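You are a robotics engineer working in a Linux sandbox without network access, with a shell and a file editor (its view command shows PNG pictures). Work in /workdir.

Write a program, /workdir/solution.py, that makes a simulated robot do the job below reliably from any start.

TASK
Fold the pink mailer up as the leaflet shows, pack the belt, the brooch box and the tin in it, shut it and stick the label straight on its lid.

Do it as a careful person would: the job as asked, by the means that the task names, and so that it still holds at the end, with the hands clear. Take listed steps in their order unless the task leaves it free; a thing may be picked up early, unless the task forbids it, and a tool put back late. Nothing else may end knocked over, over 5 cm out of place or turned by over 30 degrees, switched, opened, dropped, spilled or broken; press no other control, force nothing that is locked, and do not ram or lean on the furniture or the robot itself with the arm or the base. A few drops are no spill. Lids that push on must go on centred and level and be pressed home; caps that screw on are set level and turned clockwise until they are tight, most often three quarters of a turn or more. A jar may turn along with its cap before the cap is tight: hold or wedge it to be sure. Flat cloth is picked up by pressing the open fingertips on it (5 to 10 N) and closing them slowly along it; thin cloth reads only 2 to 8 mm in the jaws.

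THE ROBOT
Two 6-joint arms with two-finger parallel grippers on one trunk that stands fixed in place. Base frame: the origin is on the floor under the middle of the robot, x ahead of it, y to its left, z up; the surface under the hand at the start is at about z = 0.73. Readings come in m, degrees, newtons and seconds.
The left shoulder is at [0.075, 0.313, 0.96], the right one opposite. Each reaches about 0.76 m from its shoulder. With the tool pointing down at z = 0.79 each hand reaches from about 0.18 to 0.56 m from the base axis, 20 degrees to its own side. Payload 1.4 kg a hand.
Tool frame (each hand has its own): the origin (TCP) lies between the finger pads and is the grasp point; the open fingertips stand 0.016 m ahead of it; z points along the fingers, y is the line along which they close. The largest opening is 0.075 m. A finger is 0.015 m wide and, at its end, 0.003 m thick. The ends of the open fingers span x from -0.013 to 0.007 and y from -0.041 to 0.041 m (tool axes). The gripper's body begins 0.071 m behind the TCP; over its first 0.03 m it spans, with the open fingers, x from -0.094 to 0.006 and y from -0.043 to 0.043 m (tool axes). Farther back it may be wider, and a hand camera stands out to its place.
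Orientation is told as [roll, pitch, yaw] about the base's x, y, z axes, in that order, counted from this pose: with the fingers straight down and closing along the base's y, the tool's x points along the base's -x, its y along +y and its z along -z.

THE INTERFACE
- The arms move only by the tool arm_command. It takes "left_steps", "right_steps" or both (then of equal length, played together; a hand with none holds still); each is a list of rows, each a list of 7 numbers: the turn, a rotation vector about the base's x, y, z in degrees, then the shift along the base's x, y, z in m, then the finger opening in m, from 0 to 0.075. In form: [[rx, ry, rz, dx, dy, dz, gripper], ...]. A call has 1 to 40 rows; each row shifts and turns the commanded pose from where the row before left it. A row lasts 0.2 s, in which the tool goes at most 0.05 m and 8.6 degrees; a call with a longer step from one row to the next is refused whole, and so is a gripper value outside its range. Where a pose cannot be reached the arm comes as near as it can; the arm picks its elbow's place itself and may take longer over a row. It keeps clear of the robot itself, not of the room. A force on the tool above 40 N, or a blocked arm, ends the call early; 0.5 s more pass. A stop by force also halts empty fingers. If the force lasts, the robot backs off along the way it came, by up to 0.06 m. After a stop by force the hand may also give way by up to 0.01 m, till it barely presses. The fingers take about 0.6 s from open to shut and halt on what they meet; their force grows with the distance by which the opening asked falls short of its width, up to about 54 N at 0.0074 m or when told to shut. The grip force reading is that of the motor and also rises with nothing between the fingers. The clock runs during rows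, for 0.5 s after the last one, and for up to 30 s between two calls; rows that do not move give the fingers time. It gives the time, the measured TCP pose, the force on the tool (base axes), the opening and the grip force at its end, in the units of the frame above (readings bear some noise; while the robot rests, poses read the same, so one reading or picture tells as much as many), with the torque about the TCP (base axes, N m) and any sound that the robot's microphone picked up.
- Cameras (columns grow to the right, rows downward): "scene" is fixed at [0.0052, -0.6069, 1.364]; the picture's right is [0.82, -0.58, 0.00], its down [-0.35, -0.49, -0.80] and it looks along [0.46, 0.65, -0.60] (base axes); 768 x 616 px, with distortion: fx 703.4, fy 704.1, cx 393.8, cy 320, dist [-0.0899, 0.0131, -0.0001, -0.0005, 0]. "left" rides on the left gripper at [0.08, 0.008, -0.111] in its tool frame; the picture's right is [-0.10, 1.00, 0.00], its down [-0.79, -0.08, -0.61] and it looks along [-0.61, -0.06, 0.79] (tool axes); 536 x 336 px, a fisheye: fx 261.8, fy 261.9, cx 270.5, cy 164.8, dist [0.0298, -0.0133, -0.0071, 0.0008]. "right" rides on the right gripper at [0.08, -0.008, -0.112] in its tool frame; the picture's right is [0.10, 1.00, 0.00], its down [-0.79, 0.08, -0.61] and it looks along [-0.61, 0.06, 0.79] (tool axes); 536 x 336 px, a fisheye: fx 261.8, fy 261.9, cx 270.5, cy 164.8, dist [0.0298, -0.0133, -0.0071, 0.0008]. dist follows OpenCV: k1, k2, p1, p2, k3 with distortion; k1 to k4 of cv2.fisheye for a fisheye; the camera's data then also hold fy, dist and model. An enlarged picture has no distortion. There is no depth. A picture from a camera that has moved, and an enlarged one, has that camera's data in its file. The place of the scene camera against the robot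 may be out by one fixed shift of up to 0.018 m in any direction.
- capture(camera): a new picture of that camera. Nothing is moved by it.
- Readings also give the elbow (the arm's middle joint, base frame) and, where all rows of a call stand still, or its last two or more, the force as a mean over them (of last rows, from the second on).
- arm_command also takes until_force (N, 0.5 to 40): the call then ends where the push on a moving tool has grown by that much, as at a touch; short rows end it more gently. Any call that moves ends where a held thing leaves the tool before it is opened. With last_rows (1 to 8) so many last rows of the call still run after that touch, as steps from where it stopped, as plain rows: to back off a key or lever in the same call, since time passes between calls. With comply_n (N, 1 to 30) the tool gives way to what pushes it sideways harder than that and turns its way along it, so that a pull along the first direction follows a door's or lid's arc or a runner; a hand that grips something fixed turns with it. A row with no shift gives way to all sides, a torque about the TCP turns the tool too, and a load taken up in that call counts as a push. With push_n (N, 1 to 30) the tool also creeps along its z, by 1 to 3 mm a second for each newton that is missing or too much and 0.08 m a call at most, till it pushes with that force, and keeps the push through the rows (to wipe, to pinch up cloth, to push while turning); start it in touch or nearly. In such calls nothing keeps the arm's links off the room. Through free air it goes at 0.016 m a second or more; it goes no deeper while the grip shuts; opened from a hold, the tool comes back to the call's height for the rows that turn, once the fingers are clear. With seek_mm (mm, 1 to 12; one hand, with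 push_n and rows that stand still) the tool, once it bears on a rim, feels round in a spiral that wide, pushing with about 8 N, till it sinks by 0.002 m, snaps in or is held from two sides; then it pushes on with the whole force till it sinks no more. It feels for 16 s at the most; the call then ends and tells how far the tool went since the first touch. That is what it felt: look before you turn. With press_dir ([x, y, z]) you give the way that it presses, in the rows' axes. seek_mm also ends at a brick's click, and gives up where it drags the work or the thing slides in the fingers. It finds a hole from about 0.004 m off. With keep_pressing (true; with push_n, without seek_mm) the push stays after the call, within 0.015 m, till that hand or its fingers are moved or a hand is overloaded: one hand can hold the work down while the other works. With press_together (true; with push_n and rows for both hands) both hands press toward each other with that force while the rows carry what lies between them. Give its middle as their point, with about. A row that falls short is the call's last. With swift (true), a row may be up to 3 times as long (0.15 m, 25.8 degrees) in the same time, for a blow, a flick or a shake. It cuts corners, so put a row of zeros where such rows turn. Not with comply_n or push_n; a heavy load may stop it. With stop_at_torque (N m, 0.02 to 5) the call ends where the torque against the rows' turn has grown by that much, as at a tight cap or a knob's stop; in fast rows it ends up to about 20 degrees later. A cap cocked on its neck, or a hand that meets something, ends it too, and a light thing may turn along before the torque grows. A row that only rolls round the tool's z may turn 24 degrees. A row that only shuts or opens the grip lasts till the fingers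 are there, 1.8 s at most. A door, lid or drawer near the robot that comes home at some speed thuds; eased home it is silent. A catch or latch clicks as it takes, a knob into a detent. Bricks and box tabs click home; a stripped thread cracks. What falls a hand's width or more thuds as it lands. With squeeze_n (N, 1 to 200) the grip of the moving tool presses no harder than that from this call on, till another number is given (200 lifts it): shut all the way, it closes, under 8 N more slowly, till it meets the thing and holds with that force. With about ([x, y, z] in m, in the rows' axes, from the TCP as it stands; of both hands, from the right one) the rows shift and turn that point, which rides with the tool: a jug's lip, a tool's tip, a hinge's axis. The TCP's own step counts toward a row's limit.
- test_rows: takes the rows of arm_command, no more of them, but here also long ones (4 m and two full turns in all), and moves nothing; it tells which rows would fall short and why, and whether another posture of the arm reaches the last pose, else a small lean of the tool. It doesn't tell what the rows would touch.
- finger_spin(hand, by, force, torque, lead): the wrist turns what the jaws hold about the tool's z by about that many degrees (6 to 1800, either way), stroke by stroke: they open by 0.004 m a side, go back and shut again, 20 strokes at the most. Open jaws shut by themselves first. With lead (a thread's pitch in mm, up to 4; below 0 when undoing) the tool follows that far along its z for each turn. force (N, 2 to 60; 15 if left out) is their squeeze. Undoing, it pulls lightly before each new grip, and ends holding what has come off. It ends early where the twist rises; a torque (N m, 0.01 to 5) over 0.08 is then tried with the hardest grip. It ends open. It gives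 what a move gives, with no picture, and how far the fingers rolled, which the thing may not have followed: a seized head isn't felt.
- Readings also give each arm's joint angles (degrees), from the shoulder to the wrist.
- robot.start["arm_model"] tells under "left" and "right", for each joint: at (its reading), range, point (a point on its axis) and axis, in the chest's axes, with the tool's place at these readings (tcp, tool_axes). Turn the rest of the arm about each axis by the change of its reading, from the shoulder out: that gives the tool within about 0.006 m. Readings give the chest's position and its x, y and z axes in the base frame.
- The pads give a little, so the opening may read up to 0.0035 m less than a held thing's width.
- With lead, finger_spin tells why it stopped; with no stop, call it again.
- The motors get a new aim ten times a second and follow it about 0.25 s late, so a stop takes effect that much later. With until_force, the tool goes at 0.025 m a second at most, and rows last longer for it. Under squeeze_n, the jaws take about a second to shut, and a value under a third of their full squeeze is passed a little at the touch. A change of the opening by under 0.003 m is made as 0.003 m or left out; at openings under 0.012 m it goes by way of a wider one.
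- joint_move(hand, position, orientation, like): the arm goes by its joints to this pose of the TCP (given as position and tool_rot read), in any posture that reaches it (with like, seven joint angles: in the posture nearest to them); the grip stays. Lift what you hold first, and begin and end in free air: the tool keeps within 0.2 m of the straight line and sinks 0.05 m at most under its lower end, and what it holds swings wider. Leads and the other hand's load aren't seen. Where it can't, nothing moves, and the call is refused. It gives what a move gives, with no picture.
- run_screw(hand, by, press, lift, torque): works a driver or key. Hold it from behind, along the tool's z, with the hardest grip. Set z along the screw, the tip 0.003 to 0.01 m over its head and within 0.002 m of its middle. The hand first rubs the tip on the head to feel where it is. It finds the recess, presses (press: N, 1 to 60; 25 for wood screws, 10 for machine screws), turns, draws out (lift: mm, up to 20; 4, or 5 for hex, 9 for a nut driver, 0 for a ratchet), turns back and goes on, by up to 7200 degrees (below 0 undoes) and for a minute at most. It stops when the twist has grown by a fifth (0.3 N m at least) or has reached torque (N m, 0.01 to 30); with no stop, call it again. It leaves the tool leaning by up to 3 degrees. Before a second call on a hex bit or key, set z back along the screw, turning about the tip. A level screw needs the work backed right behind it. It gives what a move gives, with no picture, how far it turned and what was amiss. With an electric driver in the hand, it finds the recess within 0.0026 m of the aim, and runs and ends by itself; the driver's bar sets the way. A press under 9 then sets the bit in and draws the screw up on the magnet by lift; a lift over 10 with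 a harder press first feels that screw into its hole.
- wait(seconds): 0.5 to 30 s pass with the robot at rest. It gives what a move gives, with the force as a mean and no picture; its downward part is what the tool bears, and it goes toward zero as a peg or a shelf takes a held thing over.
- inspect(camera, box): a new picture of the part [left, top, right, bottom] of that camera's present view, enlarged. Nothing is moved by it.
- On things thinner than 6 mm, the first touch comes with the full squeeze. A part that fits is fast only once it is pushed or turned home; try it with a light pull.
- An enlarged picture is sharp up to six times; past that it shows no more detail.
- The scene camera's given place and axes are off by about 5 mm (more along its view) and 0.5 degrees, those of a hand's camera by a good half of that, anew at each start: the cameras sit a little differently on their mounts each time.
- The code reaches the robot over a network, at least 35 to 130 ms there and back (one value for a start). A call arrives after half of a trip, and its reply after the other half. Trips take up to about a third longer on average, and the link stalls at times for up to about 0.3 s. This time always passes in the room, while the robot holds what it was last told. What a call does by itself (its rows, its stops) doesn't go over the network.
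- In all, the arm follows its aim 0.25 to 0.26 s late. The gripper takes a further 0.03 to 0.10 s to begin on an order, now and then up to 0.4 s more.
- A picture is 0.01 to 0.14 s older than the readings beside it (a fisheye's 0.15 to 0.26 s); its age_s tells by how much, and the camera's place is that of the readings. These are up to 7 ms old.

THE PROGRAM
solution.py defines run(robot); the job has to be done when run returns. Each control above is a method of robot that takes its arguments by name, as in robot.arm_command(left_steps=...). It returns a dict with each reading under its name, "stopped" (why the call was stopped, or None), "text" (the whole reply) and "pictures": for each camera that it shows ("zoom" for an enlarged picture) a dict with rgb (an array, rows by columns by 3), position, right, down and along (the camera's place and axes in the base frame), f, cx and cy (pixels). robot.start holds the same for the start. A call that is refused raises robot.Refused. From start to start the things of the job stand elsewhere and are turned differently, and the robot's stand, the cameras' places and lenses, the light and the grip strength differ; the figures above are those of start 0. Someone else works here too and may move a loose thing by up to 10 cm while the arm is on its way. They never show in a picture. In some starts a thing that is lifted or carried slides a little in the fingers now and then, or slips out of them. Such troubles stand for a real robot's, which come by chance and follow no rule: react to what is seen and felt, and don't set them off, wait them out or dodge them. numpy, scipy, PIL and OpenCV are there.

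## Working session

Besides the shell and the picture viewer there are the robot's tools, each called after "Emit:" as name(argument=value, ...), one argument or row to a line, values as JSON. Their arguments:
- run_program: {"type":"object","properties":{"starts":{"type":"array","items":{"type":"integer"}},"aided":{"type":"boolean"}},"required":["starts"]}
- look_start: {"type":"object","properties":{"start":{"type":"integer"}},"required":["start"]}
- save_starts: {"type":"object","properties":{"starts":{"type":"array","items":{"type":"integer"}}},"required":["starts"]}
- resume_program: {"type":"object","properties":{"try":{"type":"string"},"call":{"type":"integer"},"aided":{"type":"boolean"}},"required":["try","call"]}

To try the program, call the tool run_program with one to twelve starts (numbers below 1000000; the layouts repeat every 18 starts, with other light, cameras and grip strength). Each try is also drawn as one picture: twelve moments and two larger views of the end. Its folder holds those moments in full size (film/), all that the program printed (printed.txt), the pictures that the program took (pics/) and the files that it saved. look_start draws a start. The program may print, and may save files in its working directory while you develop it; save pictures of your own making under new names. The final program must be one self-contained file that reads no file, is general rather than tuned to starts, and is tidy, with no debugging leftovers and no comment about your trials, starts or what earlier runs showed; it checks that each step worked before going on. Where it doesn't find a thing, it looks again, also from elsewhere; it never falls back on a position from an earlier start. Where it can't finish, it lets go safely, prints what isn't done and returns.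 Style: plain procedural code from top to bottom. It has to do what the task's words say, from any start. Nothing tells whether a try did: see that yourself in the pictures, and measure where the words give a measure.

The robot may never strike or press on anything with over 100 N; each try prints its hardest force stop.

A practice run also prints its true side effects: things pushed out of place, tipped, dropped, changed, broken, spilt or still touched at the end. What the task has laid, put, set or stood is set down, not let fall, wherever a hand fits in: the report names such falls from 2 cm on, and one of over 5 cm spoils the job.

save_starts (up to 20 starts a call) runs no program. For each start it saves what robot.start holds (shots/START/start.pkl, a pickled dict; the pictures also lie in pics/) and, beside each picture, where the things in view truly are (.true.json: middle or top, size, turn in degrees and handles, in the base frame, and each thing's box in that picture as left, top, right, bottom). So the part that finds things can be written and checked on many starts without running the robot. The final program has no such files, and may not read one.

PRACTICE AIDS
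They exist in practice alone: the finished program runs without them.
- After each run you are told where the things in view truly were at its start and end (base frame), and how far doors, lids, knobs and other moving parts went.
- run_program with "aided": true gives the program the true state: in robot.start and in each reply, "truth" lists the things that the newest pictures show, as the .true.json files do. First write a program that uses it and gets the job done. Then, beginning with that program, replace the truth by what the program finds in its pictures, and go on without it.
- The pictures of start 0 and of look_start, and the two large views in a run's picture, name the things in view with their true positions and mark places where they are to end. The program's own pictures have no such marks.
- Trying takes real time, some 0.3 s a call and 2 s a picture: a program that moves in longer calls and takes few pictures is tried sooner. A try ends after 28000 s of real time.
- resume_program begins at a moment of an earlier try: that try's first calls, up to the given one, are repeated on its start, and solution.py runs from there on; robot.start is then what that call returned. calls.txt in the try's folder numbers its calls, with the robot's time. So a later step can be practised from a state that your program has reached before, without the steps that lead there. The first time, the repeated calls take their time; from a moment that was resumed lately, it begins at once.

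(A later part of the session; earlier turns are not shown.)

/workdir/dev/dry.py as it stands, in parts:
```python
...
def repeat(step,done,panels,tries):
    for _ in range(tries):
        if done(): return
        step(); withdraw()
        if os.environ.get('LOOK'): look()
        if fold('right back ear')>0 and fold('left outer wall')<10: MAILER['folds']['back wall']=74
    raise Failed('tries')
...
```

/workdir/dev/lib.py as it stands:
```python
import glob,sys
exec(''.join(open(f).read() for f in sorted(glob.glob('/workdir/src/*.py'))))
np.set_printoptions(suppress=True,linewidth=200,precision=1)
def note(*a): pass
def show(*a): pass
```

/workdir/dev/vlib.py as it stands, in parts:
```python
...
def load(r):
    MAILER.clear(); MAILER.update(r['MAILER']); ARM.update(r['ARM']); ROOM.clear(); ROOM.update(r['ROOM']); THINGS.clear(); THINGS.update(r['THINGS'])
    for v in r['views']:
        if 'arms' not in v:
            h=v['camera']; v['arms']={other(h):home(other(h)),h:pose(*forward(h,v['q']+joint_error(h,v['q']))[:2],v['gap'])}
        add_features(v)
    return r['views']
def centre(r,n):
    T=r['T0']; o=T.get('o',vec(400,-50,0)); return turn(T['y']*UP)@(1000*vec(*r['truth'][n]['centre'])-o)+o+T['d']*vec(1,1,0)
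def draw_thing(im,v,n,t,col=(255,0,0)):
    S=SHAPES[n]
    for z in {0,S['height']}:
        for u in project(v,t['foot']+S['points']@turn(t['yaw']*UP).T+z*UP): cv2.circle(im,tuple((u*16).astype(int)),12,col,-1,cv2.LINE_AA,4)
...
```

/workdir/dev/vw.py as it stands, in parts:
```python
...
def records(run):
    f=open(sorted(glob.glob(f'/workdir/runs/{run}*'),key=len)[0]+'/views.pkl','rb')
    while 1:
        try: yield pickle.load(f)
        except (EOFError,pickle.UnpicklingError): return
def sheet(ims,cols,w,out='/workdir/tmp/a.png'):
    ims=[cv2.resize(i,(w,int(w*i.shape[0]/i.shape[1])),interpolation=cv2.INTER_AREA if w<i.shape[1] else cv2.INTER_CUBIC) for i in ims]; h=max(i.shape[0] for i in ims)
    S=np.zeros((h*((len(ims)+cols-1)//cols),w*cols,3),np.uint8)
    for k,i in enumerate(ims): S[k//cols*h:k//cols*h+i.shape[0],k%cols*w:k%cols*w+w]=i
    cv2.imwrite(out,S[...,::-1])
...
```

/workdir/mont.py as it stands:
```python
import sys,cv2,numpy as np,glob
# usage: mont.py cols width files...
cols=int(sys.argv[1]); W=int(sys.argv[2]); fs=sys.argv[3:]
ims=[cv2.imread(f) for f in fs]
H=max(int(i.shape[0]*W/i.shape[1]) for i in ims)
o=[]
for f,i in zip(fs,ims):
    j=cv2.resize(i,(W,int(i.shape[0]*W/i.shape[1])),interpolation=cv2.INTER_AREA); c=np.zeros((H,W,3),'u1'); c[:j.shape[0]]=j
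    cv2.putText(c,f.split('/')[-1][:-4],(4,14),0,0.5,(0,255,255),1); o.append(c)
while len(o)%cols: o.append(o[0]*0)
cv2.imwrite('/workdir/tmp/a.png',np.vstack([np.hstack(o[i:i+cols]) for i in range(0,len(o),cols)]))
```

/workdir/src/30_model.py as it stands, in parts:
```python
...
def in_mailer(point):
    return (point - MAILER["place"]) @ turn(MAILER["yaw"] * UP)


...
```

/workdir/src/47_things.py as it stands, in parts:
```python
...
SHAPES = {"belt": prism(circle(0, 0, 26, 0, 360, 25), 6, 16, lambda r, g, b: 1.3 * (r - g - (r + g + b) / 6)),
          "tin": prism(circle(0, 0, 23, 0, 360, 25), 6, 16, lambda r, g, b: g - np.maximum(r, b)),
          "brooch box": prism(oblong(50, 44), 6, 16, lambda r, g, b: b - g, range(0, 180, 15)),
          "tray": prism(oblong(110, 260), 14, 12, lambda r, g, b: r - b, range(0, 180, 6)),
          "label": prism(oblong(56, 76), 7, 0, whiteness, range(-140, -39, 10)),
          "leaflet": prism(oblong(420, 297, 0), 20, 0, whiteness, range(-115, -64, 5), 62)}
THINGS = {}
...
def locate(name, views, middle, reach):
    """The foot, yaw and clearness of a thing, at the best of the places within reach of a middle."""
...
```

```bash
cd /workdir; cat src/40_vision.py src/47_things.py src/50_start.py
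```

```text
# ---------------------------------------------------------------- pictures

def camera_pose(view):
    """Where a hand's camera truly was, by the present calibration."""
    hand, q = view["camera"], view["q"]
    p, R = forward(hand, q + joint_error(hand, q, view["load"]))[:2]
    mount = ARM[hand]["mount"]
    return p + R @ (view["mounted"][0] + mount[:3]), R @ turn(mount[3:]) @ view["mounted"][1]


def take(camera):
    view = dict(STATE["robot"].capture(camera=camera)["pictures"][camera], camera=camera)
    view["eye"], view["axes"] = given_pose(view)
    if camera in HANDS:
        p, R = read_pose(camera)
        view.update(q=read_joints(camera), load=ARM[camera]["load"], gap=read_gap(camera),
                    mounted=(R.T @ (view["eye"] - p), R.T @ view["axes"]))
        view["eye"], view["axes"] = camera_pose(view)
    view["arms"] = {hand: pose(*true_pose(hand), read_gap(hand)) for hand in HANDS}
    add_features(view)
    return view


def arm_mask(view):
    """Where the arms, the gripper that carries the camera too, or the picture's border may hide something."""
    mask = np.ones(view["rgb"].shape[:2], np.uint8)
    mask[3:-3, 3:-3] = 0
    if view.get("model") == "fisheye":
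        rows, columns = np.indices(mask.shape)
        mask[np.hypot(columns - view["cx"], rows - view["cy"]) > 1.03 * view["f"]] = 1
    spokes = np.array([np.eye(3), -np.eye(3)]).reshape(6, 3)
    spokes = unit(np.vstack([spokes, spokes + np.roll(spokes, 1, 0), spokes + np.roll(spokes, 2, 0)]))
    for hand, way in view["arms"].items():
        own = hand == view["camera"]
        pixels = project(view, arm_balls(hand, way)[:, None] + (RADII + (2 if own else 7))[:, None, None] * spokes)
        parts = [np.flatnonzero((GRIPPER[:, 4] == finger) & (GRIPPER[:, 2] > -110)) for finger in (1, -1, 0)]
        for part in parts + ([] if own else [[i - 1, i] for i in range(parts[2][-1] + 1, len(RADII))]):
            corners = pixels[part].reshape(-1, 2)
            corners = corners[np.abs(corners - (view["cx"], view["cy"])).max(1) < 2 * view["f"]]
            if len(corners):
                cv2.fillConvexPoly(mask, cv2.convexHull(corners.astype(np.int32)), 1)
    return mask.astype(np.float32)


def add_features(view):
    """'pink' is high on the card; 'hidden' marks the border and what is as dark as a gripper."""
    rgb = view["rgb"].astype(np.float32)
    pink = cv2.GaussianBlur((rgb[..., 0] + rgb[..., 2]) / 2 - 0.8 * rgb[..., 1], (0, 0), 0.8)
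    light = cv2.GaussianBlur(rgb.mean(2), (0, 0), 1.5)
    hue = cv2.GaussianBlur((rgb[..., 0] + rgb[..., 2]) / 2 - rgb[..., 1], (0, 0), 2)
    dark = (light < 0.5 * np.median(light[hue >= np.percentile(hue, 96)])).astype(np.uint8)
    hidden = cv2.dilate(cv2.morphologyEx(dark, cv2.MORPH_OPEN, np.ones((7, 7))), np.ones((9, 9)))
    hidden[:2] = hidden[-2:] = hidden[:, :2] = hidden[:, -2:] = 1
    view.update({"pink": pink, "hidden": hidden.astype(np.float32), "behind arms": arm_mask(view)})


def project(view, points, eye=None, camera_axes=None):
    """Pixels of points; far outside the picture for those that the lens cannot see."""
    q = (points - (view["eye"] if eye is None else eye)) @ (view["axes"] if camera_axes is None else camera_axes)
    radius = np.hypot(q[..., 0], q[..., 1]) + 1e-9
    angle = np.arctan2(radius, q[..., 2])
    k = view.get("dist", np.zeros(5))
    if view.get("model") == "fisheye":
        seen, t = angle < 1.25, angle
        scale = t * (1 + k[0] * t ** 2 + k[1] * t ** 4 + k[2] * t ** 6 + k[3] * t ** 8) / radius
    else:
        seen, t = angle < 0.9, np.tan(angle)
        scale = t * (1 + k[0] * t ** 2 + k[1] * t ** 4 + k[4] * t ** 6) / radius
    scale = np.where(seen, scale, 5 / radius)
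    return np.stack([view["f"] * scale * q[..., 0] + view["cx"],
                     view.get("fy", view["f"]) * scale * q[..., 1] + view["cy"]], -1)


def sample(image, pixels):
    flat = pixels.reshape(len(pixels), -1, 2).astype(np.float32)
    values = cv2.remap(image, flat[..., 0], flat[..., 1], cv2.INTER_LINEAR, borderMode=cv2.BORDER_REPLICATE)
    return values.reshape(pixels.shape[:-1] + image.shape[2:])


def plane_grid(xs, ys, z):
    x, y = np.meshgrid(xs, ys, indexing="ij")
    return np.stack([x, y, np.full_like(x, z, dtype=float)], -1)


# ---------------------------------------------------------------- finding the flat blank

def search_blank(view):
    """(score, place, yaw) of the flat blank, to a few centimetres."""
    cell = 5.0
    grid = plane_grid(np.arange(0, 900, cell), np.arange(-650, 550, cell), MAILER["place"][2])
    pixels = project(view, grid)
    rgb = sample(view["rgb"], pixels).astype(np.float32)
    seen = (sample(view["hidden"], pixels) < 0.5).astype(np.float32)
    pink = ((rgb[..., 0] + rgb[..., 2]) / 2 - rgb[..., 1]) / (rgb.mean(2) + 20)
    pink = np.clip(pink - np.percentile(pink[seen > 0], 35), 0, 0.07) * seen
    best = (0.0, MAILER["place"], MAILER["yaw"])
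    for yaw in np.arange(-150.0, -29, 4):
        inside = np.zeros((131, 131), np.float32)
        for panel in PANELS.values():
            corners = panel["outline"] @ turn(yaw * UP)[:2, :2].T / cell + 65
            cv2.fillPoly(inside, [np.round(corners[:, ::-1]).astype(np.int32)], 1)
        around = cv2.dilate(inside, np.ones((13, 13))) - inside
        sums = [cv2.filter2D(image, -1, mask, borderType=cv2.BORDER_CONSTANT)
                for mask in (inside, around) for image in (pink, seen)]
        score = (sums[0] / (sums[1] + 50) - sums[2] / (sums[3] + 50)) * np.sqrt(np.abs(sums[1] * sums[3]))
        at = np.unravel_index(score.argmax(), score.shape)
        if score[at] > best[0]:
            best = (float(score[at]), grid[at], yaw)
    return best


def cut_edges(mailer, eye):
    """Points on the cut edges that the eye sees, steps along and out from them, and which have no card behind."""
    frames = panel_frames(mailer)
    points, along, out, slots = [], [], [], []
    for name, (R, t) in frames.items():
        cuts = PANELS[name]["cuts"]
        face = np.sign((eye - t) @ R[:, 2]) * CARD / 2 * R[:, 2]
        points.append(cuts[:, :2] @ R[:, :2].T + t + face)
        along.append(cuts[:, 2:] @ R[:, :2].T)
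        out.append((cuts[:, :1:-1] * (1, -1)) @ R[:, :2].T)
        slots += [name == "base"] * len(cuts)
    points, along, out = np.vstack(points), np.vstack(along), np.vstack(out)
    seen = first_hit(frames, eye, points - 0.3 * out) > 0.99
    free = np.isinf(first_hit(frames, eye, points + 4 * out)) | slots
    return points[seen], along[seen], out[seen], free[seen]


def edge_pixels(view, points, along, out, eye=None, camera_axes=None):
    """Pixels of edge points and the edges' outward normals in the picture."""
    pixels, ahead, beside = (project(view, points + step, eye, camera_axes) for step in (0, along, out))
    normals = unit((ahead - pixels)[:, ::-1] * (1, -1) + 1e-9)
    return pixels, normals * np.where(((beside - pixels) * normals).sum(1) < 0, -1, 1)[:, None]


def nearest_drop(view, pixels, normals, reach):
    """Along each normal, how far off the picture's pink falls most steeply, and by how much."""
    steps = np.arange(-reach - 1, reach + 1.1, 0.5)
    line = pixels[:, None] + steps[:, None] * normals[:, None]
    profile = np.mean([sample(view["pink"], line + k * normals[:, None, ::-1] * (1, -1)) for k in (-1, 0, 1)], 0)
    steps = steps[2:-2]
    drop = (profile[:, :-4] - profile[:, 4:]) * (1 - sample(view["hidden"], line[:, 2:-2]))
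    best = np.clip((drop * np.exp(-0.5 * (steps / reach) ** 2)).argmax(1), 1, len(steps) - 2)
    before, peak, after = (drop[np.arange(len(best)), best + k] for k in (-1, 0, 1))
    shift = 0.25 * np.clip((before - after) / np.minimum(before - 2 * peak + after, -1e-6), -2, 2)
    return steps[best] + shift, peak * (sample(view["hidden"], pixels) < 0.1)


def locate_camera(view, doubt):
    """Fit the camera's pose to the flat blank's edges. Gives (eye, axes, covariance), or None."""
    eye, camera_axes = view["eye"], view["axes"]
    points, along, out, free = cut_edges(MAILER, eye)
    soft = cv2.GaussianBlur(view["pink"], (0, 0), 3)

    def contrast(swing):
        pixels, normals = edge_pixels(view, points[free], along[free], out[free], eye, camera_axes @ turn(swing))
        a, b = pixels - 4 * normals, pixels + 4 * normals
        return ((sample(soft, a) - sample(soft, b)) * (1 - sample(view["hidden"], a)) * (1 - sample(view["hidden"], b))).sum()

    swings = np.arange(-doubt, doubt + 0.1, 1.5)
    camera_axes = camera_axes @ turn(max(((a, b, c) for a in swings for b in swings for c in swings[::2]), key=contrast))
    prior = np.diag(4 / vec(12, 12, 12, 3, 3, 3) ** 2)
    for reach in (12, 8, 5, 3, 3):
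        pixels, normals = edge_pixels(view, points, along, out, eye, camera_axes)
        shift, drop = nearest_drop(view, pixels, normals, reach)
        if (drop > 0).sum() < 80:
            return None
        use = (drop > max(1.5, 0.25 * np.percentile(drop[drop > 0], 85))) & (free | (reach <= 3))
        found = (pixels + shift[:, None] * normals)[use]

        def misses(x):
            return ((project(view, points[use], eye + x[:3], turn(x[3:]) @ camera_axes) - found) * normals[use]).sum(1)

        for _ in range(4):
            miss = misses(np.zeros(6))
            slope = np.array([(misses(0.01 * e) - miss) / 0.01 for e in np.eye(6)]).T
            weighted = slope / (1 + (miss / max(0.5, reach / 5)) ** 2)[:, None]
            information = weighted.T @ slope + prior
            x = -np.linalg.solve(information, weighted.T @ miss + prior @ np.r_[eye - view["eye"], 0, 0, 0])
            eye, camera_axes = eye + x[:3], turn(x[3:]) @ camera_axes
    if (np.abs(miss) < 1).sum() < max(90, 0.72 * len(miss)):
        return None
    return eye, camera_axes, 2 * np.linalg.inv(information)


def fingertip_corner(view, side):
    """The corner of a fingertip that the hand's own camera sees against what lies ahead, in tool axes."""
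    return vec(4.3, side * (view["gap"] / 2 + 2.0), 0)


def find_fingertip(view, side):
    """Pixel of an open fingertip, if it stands out against a light ground."""
    u, v = np.round(project(view, fingertip_corner(view, side), *view["mounted"])).astype(int)
    patch = view["rgb"][v - 20:v + 20, u - 24:u + 24].astype(np.float32).mean(2)
    patch = cv2.resize(patch, None, fx=4, fy=4, interpolation=cv2.INTER_CUBIC)
    finger, ground = np.percentile(patch[-24:], 8), np.median(patch[:60])
    if ground < 1.8 * finger or np.percentile(patch[:24], 2) < 0.7 * ground:
        return None
    dark = cv2.morphologyEx((patch < (finger + ground) / 2).astype(np.uint8), cv2.MORPH_OPEN, np.ones((9, 9)))
    parts = cv2.connectedComponents(dark)[1]
    rows, columns = np.nonzero(parts == np.bincount(parts[-1], dark[-1]).argmax())
    top = columns[rows < rows.min() + 12]
    off = vec((top.mean() - 1.5) / 4 - 24, (rows.min() - 2) / 4 - 20)
    return vec(u, v) + off if np.ptp(top) <= 40 and np.linalg.norm(off) < 14 else None


def adjust_arms(views, touches=()):
    """Find the joints' offsets and sag, the cameras' mounts and the blank's place that explain all views and touches."""
    place, yaw = vec(*MAILER["place"][:2], TABLE), MAILER["yaw"]
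    tips = {}
    for view in views:
        for side, pixel in view["tips"].items():
            tips.setdefault((view["camera"], side), (view, []))[1].append(pixel)

    def misses(x):
        for hand, values in zip(HANDS, USUAL_ERRORS + ERROR_SPREAD * x[4:].reshape(2, 3, 6)):
            ARM[hand].update(zip(("offset", "sag", "mount"), values))
        MAILER.update(place=place + x[:3] * (40, 40, 0.7), yaw=yaw + 8 * x[3])
        frame, out = turn(MAILER["yaw"] * UP), [x]
        for view in views:
            eye, camera_axes = camera_pose(view)
            seen_eye, seen_axes, whiten = view["seen"]
            miss = whiten @ np.r_[eye - on_mailer(*seen_eye), rotvec(camera_axes @ (frame @ seen_axes).T)]
            out.append(miss / (1 + miss @ miss / 25) ** 0.25)
        for (hand, side), (view, pixels) in tips.items():
            mount, (eye, camera_axes) = ARM[hand]["mount"], view["mounted"]
            pixel = project(view, fingertip_corner(view, side), eye + mount[:3], turn(mount[3:]) @ camera_axes)
            out.append((pixel - np.median(pixels, 0)) / 0.6)
        for hand, q, load in touches:
            p, R = forward(hand, q + joint_error(hand, q, load))[:2]
            miss = (p[2] - overhang(R) - MAILER["place"][2] - CARD) / 0.5
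            out.append([miss / (1 + miss ** 2 / 9) ** 0.4])
        return np.concatenate(out)

    misses(least_squares(misses, np.zeros(4 + 2 * USUAL_ERRORS.size), xtol=1e-4, ftol=1e-4).x)
    for hand in HANDS:
        q = ARM[hand]["q"]
        ARM[hand]["aim"] = pose(*forward(hand, q + joint_error(hand, q))[:2], ARM[hand]["aim"]["gap"])


def study(view, doubt):
    """Add to a hand's view where its camera stood on the blank and where its fingertips showed."""
    located = locate_camera(view, doubt)
    if located is None:
        return False
    eye, camera_axes, covariance = located
    play = jacobian(view["camera"], view["q"], eye) * vec(0.08, 0.08, 0.1, 0.15, 0.15, 0.15)
    whiten = np.linalg.cholesky(np.linalg.inv(covariance + play @ play.T + np.diag([0.1] * 3 + [0.002] * 3))).T
    view["seen"] = (in_mailer(eye), turn(-MAILER["yaw"] * UP) @ camera_axes, whiten)
    tips = {side: find_fingertip(view, side) for side in (1, -1) if view["gap"] > 70}
    view["tips"] = {side: pixel for side, pixel in tips.items() if pixel is not None}
    return True


# ---------------------------------------------------------------- finding the other things
# A thing is found where its colour stands out most along its outline. Colours are logarithms, which the light only shifts.

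def prism(corners, step, height, colour, yaws=(0,), lean=0.0):
    """Points round the foot of a thing and their outward normals; with a lean, round a sheet that leans back."""
    x, y, dx, dy = edge_samples([corners], step).T
    T = turn(lean * X_AXIS)
    return dict(points=np.c_[x, y, 0 * x] @ T.T, normals=np.c_[dy, -dx, 0 * x] @ T.T, height=height, colour=colour,
                yaws=np.array(yaws, float), step=step)


def oblong(width, length, front=None):
    front = -length / 2 if front is None else front
    return [(-width / 2, front), (width / 2, front), (width / 2, front + length), (-width / 2, front + length), (-width / 2, front)]


def whiteness(r, g, b):
    return 1.5 * np.minimum(g, b)


SHAPES = {"belt": prism(circle(0, 0, 26, 0, 360, 25), 6, 16, lambda r, g, b: 1.3 * (r - g - (r + g + b) / 6)),
          "tin": prism(circle(0, 0, 23, 0, 360, 25), 6, 16, lambda r, g, b: g - np.maximum(r, b)),
          "brooch box": prism(oblong(50, 44), 6, 16, lambda r, g, b: b - g, range(0, 180, 15)),
          "tray": prism(oblong(110, 260), 14, 12, lambda r, g, b: r - b, range(0, 180, 6)),
          "label": prism(oblong(56, 76), 7, 0, whiteness, range(-140, -39, 10)),
          "leaflet": prism(oblong(420, 297, 0), 20, 0, whiteness, range(-115, -64, 5), 62)}
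THINGS = {}
CLEAR = 0.2
FEEDER_TOP = 75.5


def standing_out(views, images, shape, spots, width):
    """How well a thing shows at each of some spots (x, y, z, yaw), from 0 to 1, within a width of its outline."""
    c, s = cos(spots[:, None, 3:]), sin(spots[:, None, 3:])
    points, normals = (c * v * (1, 1, 0) + s * cross(UP, v) + v * UP for v in (shape["points"], shape["normals"]))
    points = points + spots[:, None, :3]
    total = weight = 0
    for view, image in zip(views, images):
        rim = points + shape["height"] * UP * (dot(view["eye"] - points, normals) < 0)
        inner, outer = project(view, rim - width * normals), project(view, rim + width * normals)
        seen = (1 - sample(view["behind arms"], inner)) * (1 - sample(view["behind arms"], outer))
        total = total + (np.tanh((sample(image, inner) - sample(image, outer)) / 0.6) * seen).sum(1)
        weight = weight + seen.sum(1)
    return total / np.maximum(weight, 0.7 * len(shape["points"]) * len(views) ** 0.5)


def locate(name, views, middle, reach):
    """The foot, yaw and clearness of a thing, at the best of the places within reach of a middle."""
    shape = SHAPES[name]
    images = [shape["colour"](*np.log(cv2.GaussianBlur(view["rgb"].astype(np.float32), (0, 0), 0.8) + 8).transpose(2, 0, 1))
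              for view in views]
    step = shape["step"]
    xs, ys = (m + np.arange(-r, r + 1, step) for m, r in zip(middle, np.broadcast_to(reach, 2)))
    spots = np.stack(np.meshgrid(xs, ys, middle[2:], shape["yaws"]), -1).reshape(-1, 4)
    scores = np.concatenate([standing_out(views, images, shape, part, 0.8 * step)
                             for part in np.array_split(spots, len(spots) // 2000 + 1)])
    spots = spots[np.argsort(-scores)[:12]]
    spin = np.ptp(shape["yaws"][:2]) / step
    moves = np.stack(np.meshgrid((-1, 0, 1), (-1, 0, 1), 0, (-spin, 0, spin)), -1).reshape(-1, 4)
    for size in step * 0.72 ** np.arange(2, 11):
        spots = np.unique((spots[:, None] + size * moves).reshape(-1, 4), axis=0)
        scores = standing_out(views, images, shape, spots, max(1.5 * size, 0.25 * step))
        spots = spots[np.argsort(-scores)[:3]]
    return dict(foot=spots[0, :3], yaw=spots[0, 3], clearness=scores.max())


def furnish():
    """Boxes round the things that the hands and the mailer are to keep clear of."""
    def box(name, middle, half, lean=0.0):
        R = turn(THINGS[name]["yaw"] * UP) @ turn(lean * X_AXIS)
        return THINGS[name]["foot"] + R @ vec(*middle), R, vec(*half)

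    ROOM.clear()
    ROOM.update(tray=box("tray", (0, 0, 6), (55, 130, 6)), leaflet=box("leaflet", (0, 148, -5), (210, 149, 5), 62),
                feeder=box("feeder", (0, 45, -38), (60, 59, 38)))
    if THINGS["label"]["foot"][2] > MAILER["place"][2] + FEEDER_TOP - 5:
        ROOM["label"] = box("label", (0, 0, 0), (28, 38, 1))
    ROOM.update({name: box(name, (0, 0, 8), (23, 23, 8)) for name in GOODS if not is_inside(THINGS[name]["foot"])})


def is_inside(point):
    return (np.abs(in_mailer(point)[:2]) < (82, 54)).all()


def on_ground(point):
    """The point under this one on the tray's floor, on the mailer's base or on the table."""
    in_tray = (np.abs((point - THINGS["tray"]["foot"]) @ turn(THINGS["tray"]["yaw"] * UP))[:2] < (55, 130)).all()
    return vec(*point[:2], MAILER["place"][2] + (6 if in_tray else CARD * is_inside(point)))


def spot(name, views, middle, reach):
    """Note where a thing is, if it shows clearly within reach of a middle."""
    found = locate(name, views, middle, reach) if views else dict(clearness=0)
    if name in GOODS and found["clearness"] > CLEAR:
        found = locate(name, views, on_ground(found["foot"]), 6)
    note("spot", name, len(views), *found.values(), off_truth(name, found))  #dev
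    if found["clearness"] > CLEAR:
        THINGS[name] = found
    return found["clearness"] > CLEAR


def view_over(hand, point, height=250):
    out = unit((point - SHOULDER[hand]) * (1, 1, 0))
    view = view_from(hand, [point + (height + up) * UP - back * out for back in (50, 110, 170, 0, 230, 290) for up in (0, 50, -40)], point)
    keep("thing", [view] if view else [])  #dev
    return [view] if view else []


def survey():
    """Find the tray and its things on the left, the label on the right, and the leaflet behind the blank."""
    edge, table = STATE["table edge"], MAILER["place"][2]
    searches = (("left", 300, {"tray": 0, **dict.fromkeys(GOODS, 6)}), ("right", -330, {"label": FEEDER_TOP}))
    ahead = []
    for hand, y, heights in searches:
        views, missing = [], list(heights)
        for dx, dy in ((0, 0), (130, -70), (-90, 90), (130, 120), (-90, -110)):
            views += view_over(hand, vec(edge + 200 + dx, y + dy * np.sign(y), table), 400)
            if len(views) > 1:
                missing = [name for name in missing if not spot(name, views, vec(edge + 260, y, table + heights[name]), (260, 230))]
            if not missing:
                break
        if missing:
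            raise Failed(f"the {missing[0]} was not found")
        ahead += [view_from(hand, [vec(edge + x, 0.5 * y, 1100) for x in (110, 70, 150, 30)], vec(edge + 470, -60, table + 80))]
        go_home(hand)
    if not spot("leaflet", [view for view in ahead if view], vec(edge + 460, -60, table), (100, 300)):
        raise Failed("the leaflet was not found")
    THINGS["feeder"] = THINGS["label"]
    furnish()


def look_for(name, hand, places):
    """Find a thing anew, at the first of some places near which it shows."""
    for place in places:
        if spot(name, view_over(hand, place), place, 150):
            furnish()
            return
    raise Failed(f"the {name} is not to be seen")


# ---------------------------------------------------------------- first look and calibration

def leaning(hand, point, tilt, roll=0.0, swing=0.0):
    """Tool axes that point down and, by the tilt, away from the shoulder."""
    out = turn(swing * UP) @ unit((point - SHOULDER[hand]) * (1, 1, 0))
    z = sin(tilt) * out - cos(tilt) * UP
    return turn(roll * z) @ axes(z, -out)


def find_blank():
    """Look from above, from several places if need be, until the blank's outline fits a picture."""
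    for x, y in ((290, 110), (360, 170), (250, 40), (330, 260)):
        for hand in HANDS[::-1]:
            point = vec(x, -y * SIDE[hand], 930)
            travel(hand, pose(point, leaning(hand, point, 8, 0, -15 * SIDE[hand]), 75), rest=2)
            view = take(hand)
            _, MAILER["place"], MAILER["yaw"] = search_blank(view)
            if study(view, 4.5):
                adjust_arms([view])
                return view
            travel(hand, home(hand))
    raise Failed("the flat mailer was not found")


def calibration_poses(hand, view):
    """Varied poses from which the hand's camera sees much of the blank."""
    chance = np.random.default_rng(1)
    edges = cut_edges(MAILER, view["eye"])[0]
    ways = []
    for roll in np.tile([-75, -40, 0, 40, 75], 150):
        point = on_mailer(*chance.uniform((-150, -120, 115), (150, 80, 150)))
        way = pose(point, leaning(hand, point, chance.uniform(0, 40), roll, chance.uniform(-50, 50)), 75)
        pixels = project(view, edges, point + way["R"] @ view["mounted"][0], way["R"] @ view["mounted"][1])
        shown = ((np.abs(pixels - (view["cx"], 105)) < (230, 95)).all(1)).mean()
        if (shown > 0.55 and sum(r == roll for r, _ in ways) < 2 and inverse(hand, point, way["R"])[1] > 12
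                and clearance(hand, way) > 45):
            ways.append((roll, way))
    return [way for _, way in sorted(ways, key=lambda item: inverse(hand, item[1]["p"], item[1]["R"])[0][5])]


def touch_blank(hand):
    """Joint readings with the fingertips resting on the card, which tell their height."""
    touches = []
    for x, y in ((110, 0), (20, 120), (20, -85)):
        point = on_mailer(SIDE[hand] * x, y, CARD)
        tilts = [t for t in range(0, 50, 8) if inverse(hand, point + 30 * UP, leaning(hand, point, t))[1] > 12]
        ways = [pose(point, leaning(hand, point, tilt, roll)) for tilt in tilts for roll in (0, 50, -50)]
        ways = [way for way in ways if room_gaps(hand, way, []).min() > 25]
        if ways:
            press_on(hand, shifted(ways[0], overhang(ways[0]["R"]) * UP), 4)
            touches.append((hand, read_joints(hand), ARM[hand]["load"]))
            release(hand)
    travel(hand, home(hand))
    return touches


def calibrate():
    """The blank, whose outline is known, serves to measure where the hands truly are."""
    for hand in HANDS:
        aim = ARM[hand]["aim"]
        move({hand: pose(aim["p"] + UP * max(0, 940 - aim["p"][2]), aim["R"], aim["gap"])})
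        jump(hand, home(hand))
    views = [find_blank()]
    for hand in (views[0]["camera"], other(views[0]["camera"])):
        good = 0
        for way in calibration_poses(hand, views[0]):
            travel(hand, way, rest=2)
            view = take(hand)
            if study(view, 3 if good > 2 else 7.5):
                views.append(view)
                good += 1
                if good == 3:
                    adjust_arms(views)
        travel(hand, home(hand))
        note("calibration views", hand, good)  #dev
        if good < 4:
            raise Failed(f"the {hand} hand's camera does not make out the mailer")
    adjust_arms(views)
    touches = []
    for hand in HANDS:
        jump(hand, home(hand))
        touches += touch_blank(hand)
    adjust_arms(views, touches)
    STATE["table edge"] = outline_points()[:, 0].min() - 8
    note("calibrated", MAILER["place"], MAILER["yaw"], [(ARM[h]["offset"], ARM[h]["mount"]) for h in HANDS])  #dev
    note("touch misses", [round(forward(h, q + joint_error(h, q, l))[0][2] - 733 - overhang(forward(h, q)[1]), 1) for h, q, l in touches])  #dev
    return views
```

```bash
cd /workdir; cat lg.sh; for s in 10 13; do echo "== $s"; grep -n "belt" runs/073_start$s/log.txt | cut -c1-210 | head -14; done
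```

```text
#!/bin/bash
# lg.sh RUN START first_call last_call [exclude-regex]
awk -v a=${3:-0} -v b=${4:-99999} '$1+0>=a && $1+0<=b' runs/$1_start$2/log.txt | grep -v -E "^[0-9]+ (${5:-settle|room|plan|saved|lag|spot})" | sed -E 's/np.float64//g; s/ +/ /g; s/\[ /[/g; s/ (l|t|llw|rlw|lbe|rbe|lfe|rfe|row|low)=-?1\b//g' | cut -c1-${W:-170}
== 10
15:149 spot belt 2 [599.9 328.3 736.5] 0.0 0.4 off [-4.9  4. ] 10
209:1154 brooch box[19. 26. 12.] 87 t1 belt[-315.  232.   14.] 79 t0 tin[-340.   74.   14.] 79 t0
210:1163 brooch box[42. 35. 11.] 94 t0 belt[-315.  232.   14.] 79 t0 tin[-340.   74.   14.] 79 t0
212:1171 spot belt 1 [597.8 330.9 736.5] 0.0 0.5 off [-7.   6.6] 10
215:1184 spot belt 1 [599.4 331.3 736.5] 0.0 0.6 off [-5.4  7. ] 10
217:1195 spot belt 1 [595.6 329.3 736.5] 0.0 0.5 off [-9.1  5. ] 10
222:1218 brooch box[42. 35. 11.] 94 t0 belt[-22.  26.  12.] 79 t1 tin[-340.   74.   14.] 79 t0
223:1227 brooch box[45. 39. 11.] 94 t0 belt[-33.  32.  11.] 77 t0 tin[-340.   74.   14.] 79 t0
224:1230 spot belt 1 [344.8  67.2 733.5] 0.0 0.2 off [-55.   21.6] 12
227:1241 spot belt 1 [349.6  90.6 733.5] 0.0 0.1 off [-50.1  45.1] 12
228:1241 TROUBLE the belt is not where it was
229:1246 spot belt 1 [400.   45.4 733.5] 0.0 0.5 off [ 0.2 -0.2] 12
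240:1296 brooch box[45. 37. 11.] 94 t0 belt[-34.  30.  11.] 78 t0 tin[-4. -7. 12.] 79 t2
241:1301 brooch box[45. 37. 11.] 94 t0 belt[-34.  30.  11.] 78 t0 tin[-4. -7. 11.] 79 t0
== 13
15:149 spot belt 2 [314.9 278.1 736.4] 0.0 0.5 off [-3.6  3.3] -2
206:1149 brooch box[17. 27. 12.] -91 t1 belt[-288.  -53.   14.] -87 t0 tin[-297.  107.   14.] -87 t0
207:1158 brooch box[38. 35. 11.] -85 t0 belt[-288.  -53.   14.] -87 t0 tin[-297.  107.   14.] -87 t0
209:1166 spot belt 1 [314.  275.6 736.4] 0.0 0.5 off [-4.5  0.8] -2
212:1173 spot belt 1 [314.4 278.6 736.4] 0.0 0.6 off [-4.1  3.8] -2
214:1182 spot belt 1 [313.6 277.4 736.4] 0.0 0.5 off [-4.9  2.5] -2
219:1205 brooch box[38. 35. 11.] -85 t0 belt[-23.  26.  11.] -47 t1 tin[-297.  107.   14.] -87 t0
220:1214 brooch box[40. 36. 11.] -85 t0 belt[-37.  30.  11.] -54 t0 tin[-297.  107.   14.] -87 t0
221:1217 spot belt 1 [ 336.8 -124.   730.4] 0.0 0.2 off [ -60.6 -146.5] -35
224:1230 spot belt 1 [346.6 -91.1 730.4] 0.0 0.2 off [ -50.8 -113.6] -35
225:1230 TROUBLE the belt is not where it was
226:1235 spot belt 1 [394.7  18.9 733.4] 0.0 0.3 off [-2.6 -3.6] -35
237:1283 brooch box[40. 34. 11.] -85 t0 belt[-37.  28.  11.] -54 t0 tin[ -4. -12.  11.] -87 t1
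238:1288 brooch box[40. 34. 11.] -85 t0 belt[-37.  28.  11.] -54 t0 tin[ -4. -12.  11.] -87 t0
```

```bash
cd /workdir; for s in 10 13; do echo "== $s"; grep -n "lag\|tuck\|pinched" runs/073_start$s/log.txt | awk -F: '{print $2}' | tail -75 | cut -c1-175 | head -24; done; grep -h "STOP" runs/073_start*/log.txt | cut -c1-120
```

```text
== 10
815 lag 3 r 39 extra -0.6 moved [-1.  1.  1.] M[360  19 732] -91 t0 fw=90 lbe=-1 lfe=28 rbe=83 rfe=90
817 lag -1 r 38 extra -0.5 moved [-2.  1.  0.] M[361  19 731] -91 t0 fw=90 lbe=-1 lfe=43 rbe=83 rfe=90
819 lag 2 r 39 extra -0.6 moved [-2.  1.  0.] M[361  19 732] -91 t0 fw=90 lbe=-1 lfe=54 rbe=83 rfe=90
821 lag 2 r 38 extra -0.4 moved [-2.  1.  0.] M[361  19 731] -91 t0 fw=90 lbe=-1 lfe=70 rbe=83 rfe=90
823 lag -2 r 40 extra -0.2 moved [-2.  1. -0.] M[361  19 731] -91 t0 fw=90 lbe=-1 lfe=87 rbe=83 rfe=90
825 lag 1 r 42 extra -0.4 moved [-0.  0. -0.] M[361  19 731] -91 t0 bw=74 fw=90 lbe=-1 lfe=100 rbe=83 rfe=90
827 lag -0 r 42 extra -0.3 moved [-0.  0. -0.] M[361  19 731] -91 t0 bw=74 fw=90 lbe=-1 lfe=115 rbe=83 rfe=90
829 lag 1 r 38 extra -0.4 moved [-0.  0. -0.] M[361  19 731] -91 t0 bw=74 fw=90 lbe=-1 lfe=130 rbe=83 rfe=90
831 lag 1 r 41 extra -0.3 moved [-1.  1. -0.] M[361  19 731] -91 t0 bw=74 fw=90 lbe=-1 lfe=143 rbe=83 rfe=90
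833 lag 1 r 40 extra -0.2 moved [ 0.  0. -0.] M[361  19 731] -91 t0 bw=74 fw=90 lbe=-1 lfe=158 rbe=83 rfe=90
853 lag -7 r 39 extra 0.0 moved [ 1. -0. -0.] M[361  19 732] -91 t0 fw=91 lbe=17 lfe=90 llw=-1 rbe=83 rfe=90
855 lag 4 r 38 extra -0.6 moved [-1.  1.  0.] M[361  19 732] -91 t0 fw=91 lbe=21 lfe=90 llw=-1 rbe=83 rfe=90
857 lag -1 r 40 extra -0.2 moved [ 0. -0.  0.] M[360  19 732] -91 t0 fw=91 lbe=43 lfe=90 llw=-1 rbe=83 rfe=90
859 lag -1 r 41 extra -0.3 moved [-0.  0.  0.] M[360  19 732] -91 t0 fw=91 lbe=57 lfe=90 llw=-1 rbe=83 rfe=90
861 lag -1 r 40 extra -0.4 moved [-1.  1.  0.] M[360  19 732] -91 t0 fw=91 lbe=71 lfe=90 llw=-1 rbe=83 rfe=90
863 lag 2 r 42 extra -0.5 moved [-0. -1. -0.] M[361  19 732] -91 t0 fw=91 lbe=84 lfe=90 llw=-1 rbe=83 rfe=90
865 lag -3 r 40 extra -0.1 moved [-1.  1.  0.] M[361  19 732] -91 t0 fw=91 lbe=101 lfe=90 llw=-1 rbe=83 rfe=90
867 lag 2 r 41 extra -0.7 moved [-2.  1. -1.] M[361  19 731] -91 t0 bw=76 fw=91 lbe=112 lfe=90 llw=-1 rbe=83 rfe=90
869 lag 0 r 39 extra -0.3 moved [-0.  0. -0.] M[361  19 731] -91 t0 bw=73 fw=91 lbe=130 lfe=90 llw=-1 rbe=83 rfe=90
871 lag -6 r 40 extra -0.2 moved [-1.  1.  0.] M[361  19 731] -91 t0 bw=72 fw=91 lbe=151 lfe=90 llw=-1 rbe=83 rfe=90
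873 lag 1 r 41 extra -0.7 moved [-1.  1.  0.] M[361  19 731] -91 t0 bw=72 fw=90 lbe=159 lfe=90 llw=-1 rbe=83 rfe=90
928 pinched 1.9 r aim [84.  42.7 34.6] is [83.1 43.8 34.1] M[363  19 731] -91 t0 bw=72 fw=82 lbe=90 l=1 rbe=90 rfe=90
1345 pinched 2.3 r aim [63.  54.9 90.5] is [63.3 54.4 90. ] M[372  -2 732] -93 t0 bw=90 fw=89 lwt=85 l=-1 rfe=90 riw=92 row=90 rwt=87
1377 lag 3 r 45 extra 0.0 moved [ 1. -1. -0.] M[369  -3 732] -92 t0 bw=90 fw=90 llw=-1 l=-1 rfe=90 riw=92 rlw=3 row=90 rwt=87 t=5
== 13
687 lag -4 r 40 extra 0.6 moved [-2. -2.  0.] M[354 -16 732] -90 t0 bw=78 fw=89 lfe=-1 low=1 rbe=-1 rfe=104
689 lag 2 r 37 extra -0.0 moved [-1. -1.  0.] M[354 -16 732] -90 t0 bw=78 fw=89 lfe=-1 low=1 rbe=-1 rfe=118
691 lag -3 r 35 extra 0.2 moved [ 0. -0.  0.] M[354 -16 731] -90 t0 bw=78 fw=89 lfe=-1 low=1 rbe=-1 rfe=136
693 lag -0 r 40 extra -0.2 moved [ 0. -0.  0.] M[354 -16 732] -90 t0 bw=78 fw=89 lfe=-1 low=1 rbe=-1 rfe=148
695 lag 1 r 38 extra -0.2 moved [ 0. -0.  0.] M[354 -16 732] -90 t0 bw=78 fw=89 lfe=-1 low=1 rbe=-1 rfe=160
709 lag -7 r 41 extra 0.0 moved [1. 1. 0.] M[354 -16 732] -90 t0 bw=78 fw=90 lfe=-1 rbe=19 rfe=91
711 lag -1 r 39 extra -0.6 moved [ 0.  0. -0.] M[354 -16 732] -90 t0 bw=78 fw=89 lfe=-1 rbe=27 rfe=91
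713 lag 2 r 40 extra -0.7 moved [ 0.  0. -0.] M[353 -16 732] -90 t0 bw=78 fw=90 lfe=-1 rbe=41 rfe=91
715 lag -1 r 40 extra -0.5 moved [-0. -0. -0.] M[353 -16 732] -90 t0 bw=78 fw=89 lfe=-1 rbe=56 rfe=91
717 lag 4 r 40 extra -0.6 moved [-0. -1. -0.] M[353 -16 732] -90 t0 bw=79 fw=89 lfe=-1 rbe=68 rfe=91
719 lag 2 r 41 extra -0.1 moved [-1. -1.  0.] M[353 -16 732] -90 t0 bw=79 fw=89 lfe=-1 rbe=80 rfe=91
721 lag -0 r 39 extra 0.2 moved [-2. -1.  0.] M[353 -16 732] -90 t0 bw=78 fw=89 lfe=-1 rbe=96 rfe=91
723 lag -1 r 39 extra 0.1 moved [-2. -1.  0.] M[353 -16 732] -90 t0 bw=78 fw=89 lfe=-1 rbe=111 rfe=91
725 lag 0 r 40 extra -0.2 moved [-2. -1. -0.] M[353 -16 732] -90 t0 bw=76 fw=89 lfe=-1 rbe=121 rfe=91
727 lag 2 r 39 extra -0.2 moved [-1. -0. -1.] M[353 -16 732] -90 t0 bw=74 fw=89 lfe=-1 rbe=136 rfe=91
729 lag -0 r 41 extra 0.1 moved [-2. -1. -1.] M[353 -16 731] -90 t0 bw=73 fw=89 lfe=-1 l=1 rbe=153 rfe=91
788 pinched 2.3 r aim [ 38.  -58.9  35.6] is [ 39.1 -59.6  33.5] M[353 -16 732] -90 t0 bw=73 fw=82 lfe=-1 l=1 rbe=87 rfe=91
820 lag -8 r 39 extra 0.0 moved [-3.  1. -0.] M[361 -14 731] -90 t0 bw=73 fw=90 lbe=-1 lfe=21 rbe=87 rfe=91
822 lag 2 r 38 extra -0.5 moved [-2.  1.  0.] M[361 -14 732] -90 t0 fw=90 lbe=-1 lfe=27 rbe=87 rfe=91
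824 lag -1 r 36 extra -0.3 moved [-2.  1.  0.] M[361 -14 732] -90 t0 fw=90 lbe=-1 lfe=42 rbe=87 rfe=91
826 lag 1 r 37 extra -0.4 moved [-2.  1.  0.] M[361 -14 732] -90 t0 fw=90 lbe=-1 lfe=54 rbe=87 rfe=91
828 lag 3 r 37 extra -0.3 moved [-2.  1. -0.] M[361 -14 731] -90 t0 fw=90 lbe=-1 lfe=67 rbe=87 rfe=91
830 lag -0 r 36 extra 0.0 moved [-1.  1.  0.] M[361 -14 732] -90 t0 fw=90 lbe=-1 lfe=85 rbe=87 rfe=91
832 lag 0 r 34 extra 0.0 moved [ 0. -1.  0.] M[361 -14 731] -90 t0 fw=90 lbe=-1 lfe=102 rbe=87 rfe=91
409 STOP stopped in row 16 (left hand): the arm was blocked (hand on something 
411 STOP stopped in row 17 (left hand): the arm was blocked (hand on something 
413 STOP stopped in row 17 (left hand): the arm was blocked (hand on something 
499 STOP stopped in row 16 (left hand): the arm was blocked; the commanded pose
501 STOP stopped in row 17 (left hand): the arm was blocked (hand on something 
503 STOP stopped in row 17 (left hand): the arm was blocked (hand on something 
248 STOP stopped in row 2 (right hand): the arm was blocked (hand on something 
```

```bash
cd /workdir; cat dev/vlib.py dev/vw.py dev/zz.py; python3 - <<'E'
exec(open('dev/vlib.py').read())
ims=[]
for run,ns in (('073_start10',(1230,1246)),('073_start13',(1217,1235))):
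    for r in records(run):
        if r['n'] in ns and r['views']: ims.append(r['views'][0]['rgb'])
sheet(ims,2,536)
E
```

```text
exec(open('/workdir/dev/lib.py').read()); sys.path.insert(0,'/workdir/dev'); from vw import *; import time
def load(r):
    MAILER.clear(); MAILER.update(r['MAILER']); ARM.update(r['ARM']); ROOM.clear(); ROOM.update(r['ROOM']); THINGS.clear(); THINGS.update(r['THINGS'])
    for v in r['views']:
        if 'arms' not in v:
            h=v['camera']; v['arms']={other(h):home(other(h)),h:pose(*forward(h,v['q']+joint_error(h,v['q']))[:2],v['gap'])}
        add_features(v)
    return r['views']
def centre(r,n):
    T=r['T0']; o=T.get('o',vec(400,-50,0)); return turn(T['y']*UP)@(1000*vec(*r['truth'][n]['centre'])-o)+o+T['d']*vec(1,1,0)
def draw_thing(im,v,n,t,col=(255,0,0)):
    S=SHAPES[n]
    for z in {0,S['height']}:
        for u in project(v,t['foot']+S['points']@turn(t['yaw']*UP).T+z*UP): cv2.circle(im,tuple((u*16).astype(int)),12,col,-1,cv2.LINE_AA,4)
def truth_mailer(r):
    m=r['truth']['pink mailer']; c=centre(r,'pink mailer')
    return dict(place=vec(c[0],c[1],r['MAILER']['place'][2]),yaw=m['yaw']+r['T0']['y'],folds={k:t['now'] for k,t in r['truth'].items() if 'now' in t})
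def draw_mailer(im,v,m,col=(0,255,0),k=1):
    for name,(R,t) in panel_frames(m).items():
        o=PANELS[name]['outline']; P=edge_samples([np.vstack([o,o[:1]])],5)[:,:2]@R[:,:2].T+t
        P=P+np.sign((v['eye']-t)@R[:,2])*1.5*R[:,2]
        P=P[first_hit(panel_frames(m),v['eye'],P)>0.975]
        if len(P):
            for u in project(v,P): cv2.circle(im,tuple(((u*k+(k-1)/2)*16).astype(int)),9,col,-1,cv2.LINE_AA,4)
    return im
import pickle,glob,sys,cv2,numpy as np
def records(run):
    f=open(sorted(glob.glob(f'/workdir/runs/{run}*'),key=len)[0]+'/views.pkl','rb')
    while 1:
        try: yield pickle.load(f)
        except (EOFError,pickle.UnpicklingError): return
def sheet(ims,cols,w,out='/workdir/tmp/a.png'):
    ims=[cv2.resize(i,(w,int(w*i.shape[0]/i.shape[1])),interpolation=cv2.INTER_AREA if w<i.shape[1] else cv2.INTER_CUBIC) for i in ims]; h=max(i.shape[0] for i in ims)
    S=np.zeros((h*((len(ims)+cols-1)//cols),w*cols,3),np.uint8)
    for k,i in enumerate(ims): S[k//cols*h:k//cols*h+i.shape[0],k%cols*w:k%cols*w+w]=i
    cv2.imwrite(out,S[...,::-1])
if __name__=='__main__':
    ims=[]
    for run in sys.argv[1].split(','):
        R=[r for r in records(run) if r['kind']==sys.argv[2] or str(r['n']) in sys.argv[2].split(',')]
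        for r in R: ims+=[v['rgb'] for v in r['views']]
    sheet(ims,int(sys.argv[3]),int(sys.argv[4]))
# zz.py RUN START cols width call [call..] : montage of the pictures taken at (or last before) these calls
import sys,glob,re,os
d=glob.glob(f'/workdir/runs/{sys.argv[1]}_start{sys.argv[2]}')[0]
calls=[(int(l.split()[0]),l.split()[3]) for l in open(d+'/calls.txt') if l[0].isdigit() and l.split()[3].rstrip(':') in('inspect','capture')]
pics=sorted((f for f in glob.glob(d+'/pics/*.png') if not os.path.basename(f).startswith('000_')),key=lambda f:int(os.path.basename(f).split('_')[0]))
if len(pics)!=len(calls): print('mismatch',len(pics),len(calls))
fs=[[p for (n,_),p in zip(calls,pics) if n<=int(c)][-1] for c in sys.argv[5:]]
os.system(f'python3 /workdir/mont.py {sys.argv[3]} {sys.argv[4]} '+' '.join(fs))
```

View /workdir/tmp/a.png

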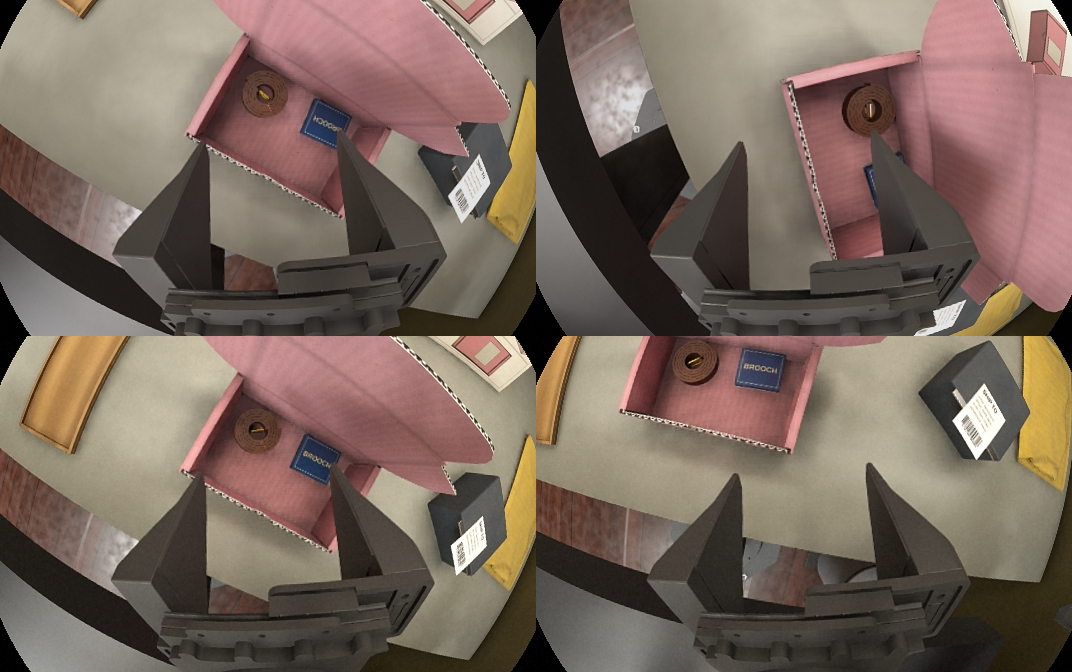

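```bash
cd /workdir; python3 - <<'E'
exec(open('dev/vlib.py').read())
ims=[]
for run,ns in (('073_start10',(1230,)),('073_start13',(1217,))):
    for r in records(run):
        if r['n'] in ns and r['views']:
            v=load(r)[0]; im=v['rgb'].copy(); im[v['behind arms']>0]//=2
            c=centre(r,'belt'); c[2]=733.5
            draw_thing(im,v,'belt',dict(foot=c,yaw=0)); ims.append(im)
            print(THINGS['belt'],c,in_mailer(v['eye']))
            print(locate('belt',[v],THINGS['belt']['foot'],150),locate('belt',[v],c,10))
            I=SHAPES['belt']['colour'](*np.log(cv2.GaussianBlur(v['rgb'].astype(np.float32),(0,0),0.8)+8).transpose(2,0,1))
            ims.append(np.repeat(np.clip((I+3.5)*110,0,255).astype(np.uint8)[...,None],3,2))
sheet(ims,2,536)
E
```

```text
{'foot': array([391.7,  33.5, 733.5]), 'yaw': np.float64(0.0), 'clearness': np.float32(0.49357024)} [399.8  45.5 733.5] [-50.7 -13.8 302.5]
{'foot': array([344.9,  67.1, 733.5]), 'yaw': np.float64(0.0), 'clearness': np.float32(0.23659459)} {'foot': array([405.5,  29.5, 733.5]), 'yaw': np.float64(0.0), 'clearness': np.float32(0.11974236)}
{'foot': array([391.1,   6.6, 733.4]), 'yaw': np.float64(0.0), 'clearness': np.float32(0.5428688)} [397.4  22.5 733.5] [-51.6 -14.2 308.8]
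{'foot': array([ 337.3, -122.5,  733.4]), 'yaw': np.float64(0.0), 'clearness': np.float32(0.23234196)} {'foot': array([398.3,   4. , 733.5]), 'yaw': np.float64(0.0), 'clearness': np.float32(0.13309593)}
```

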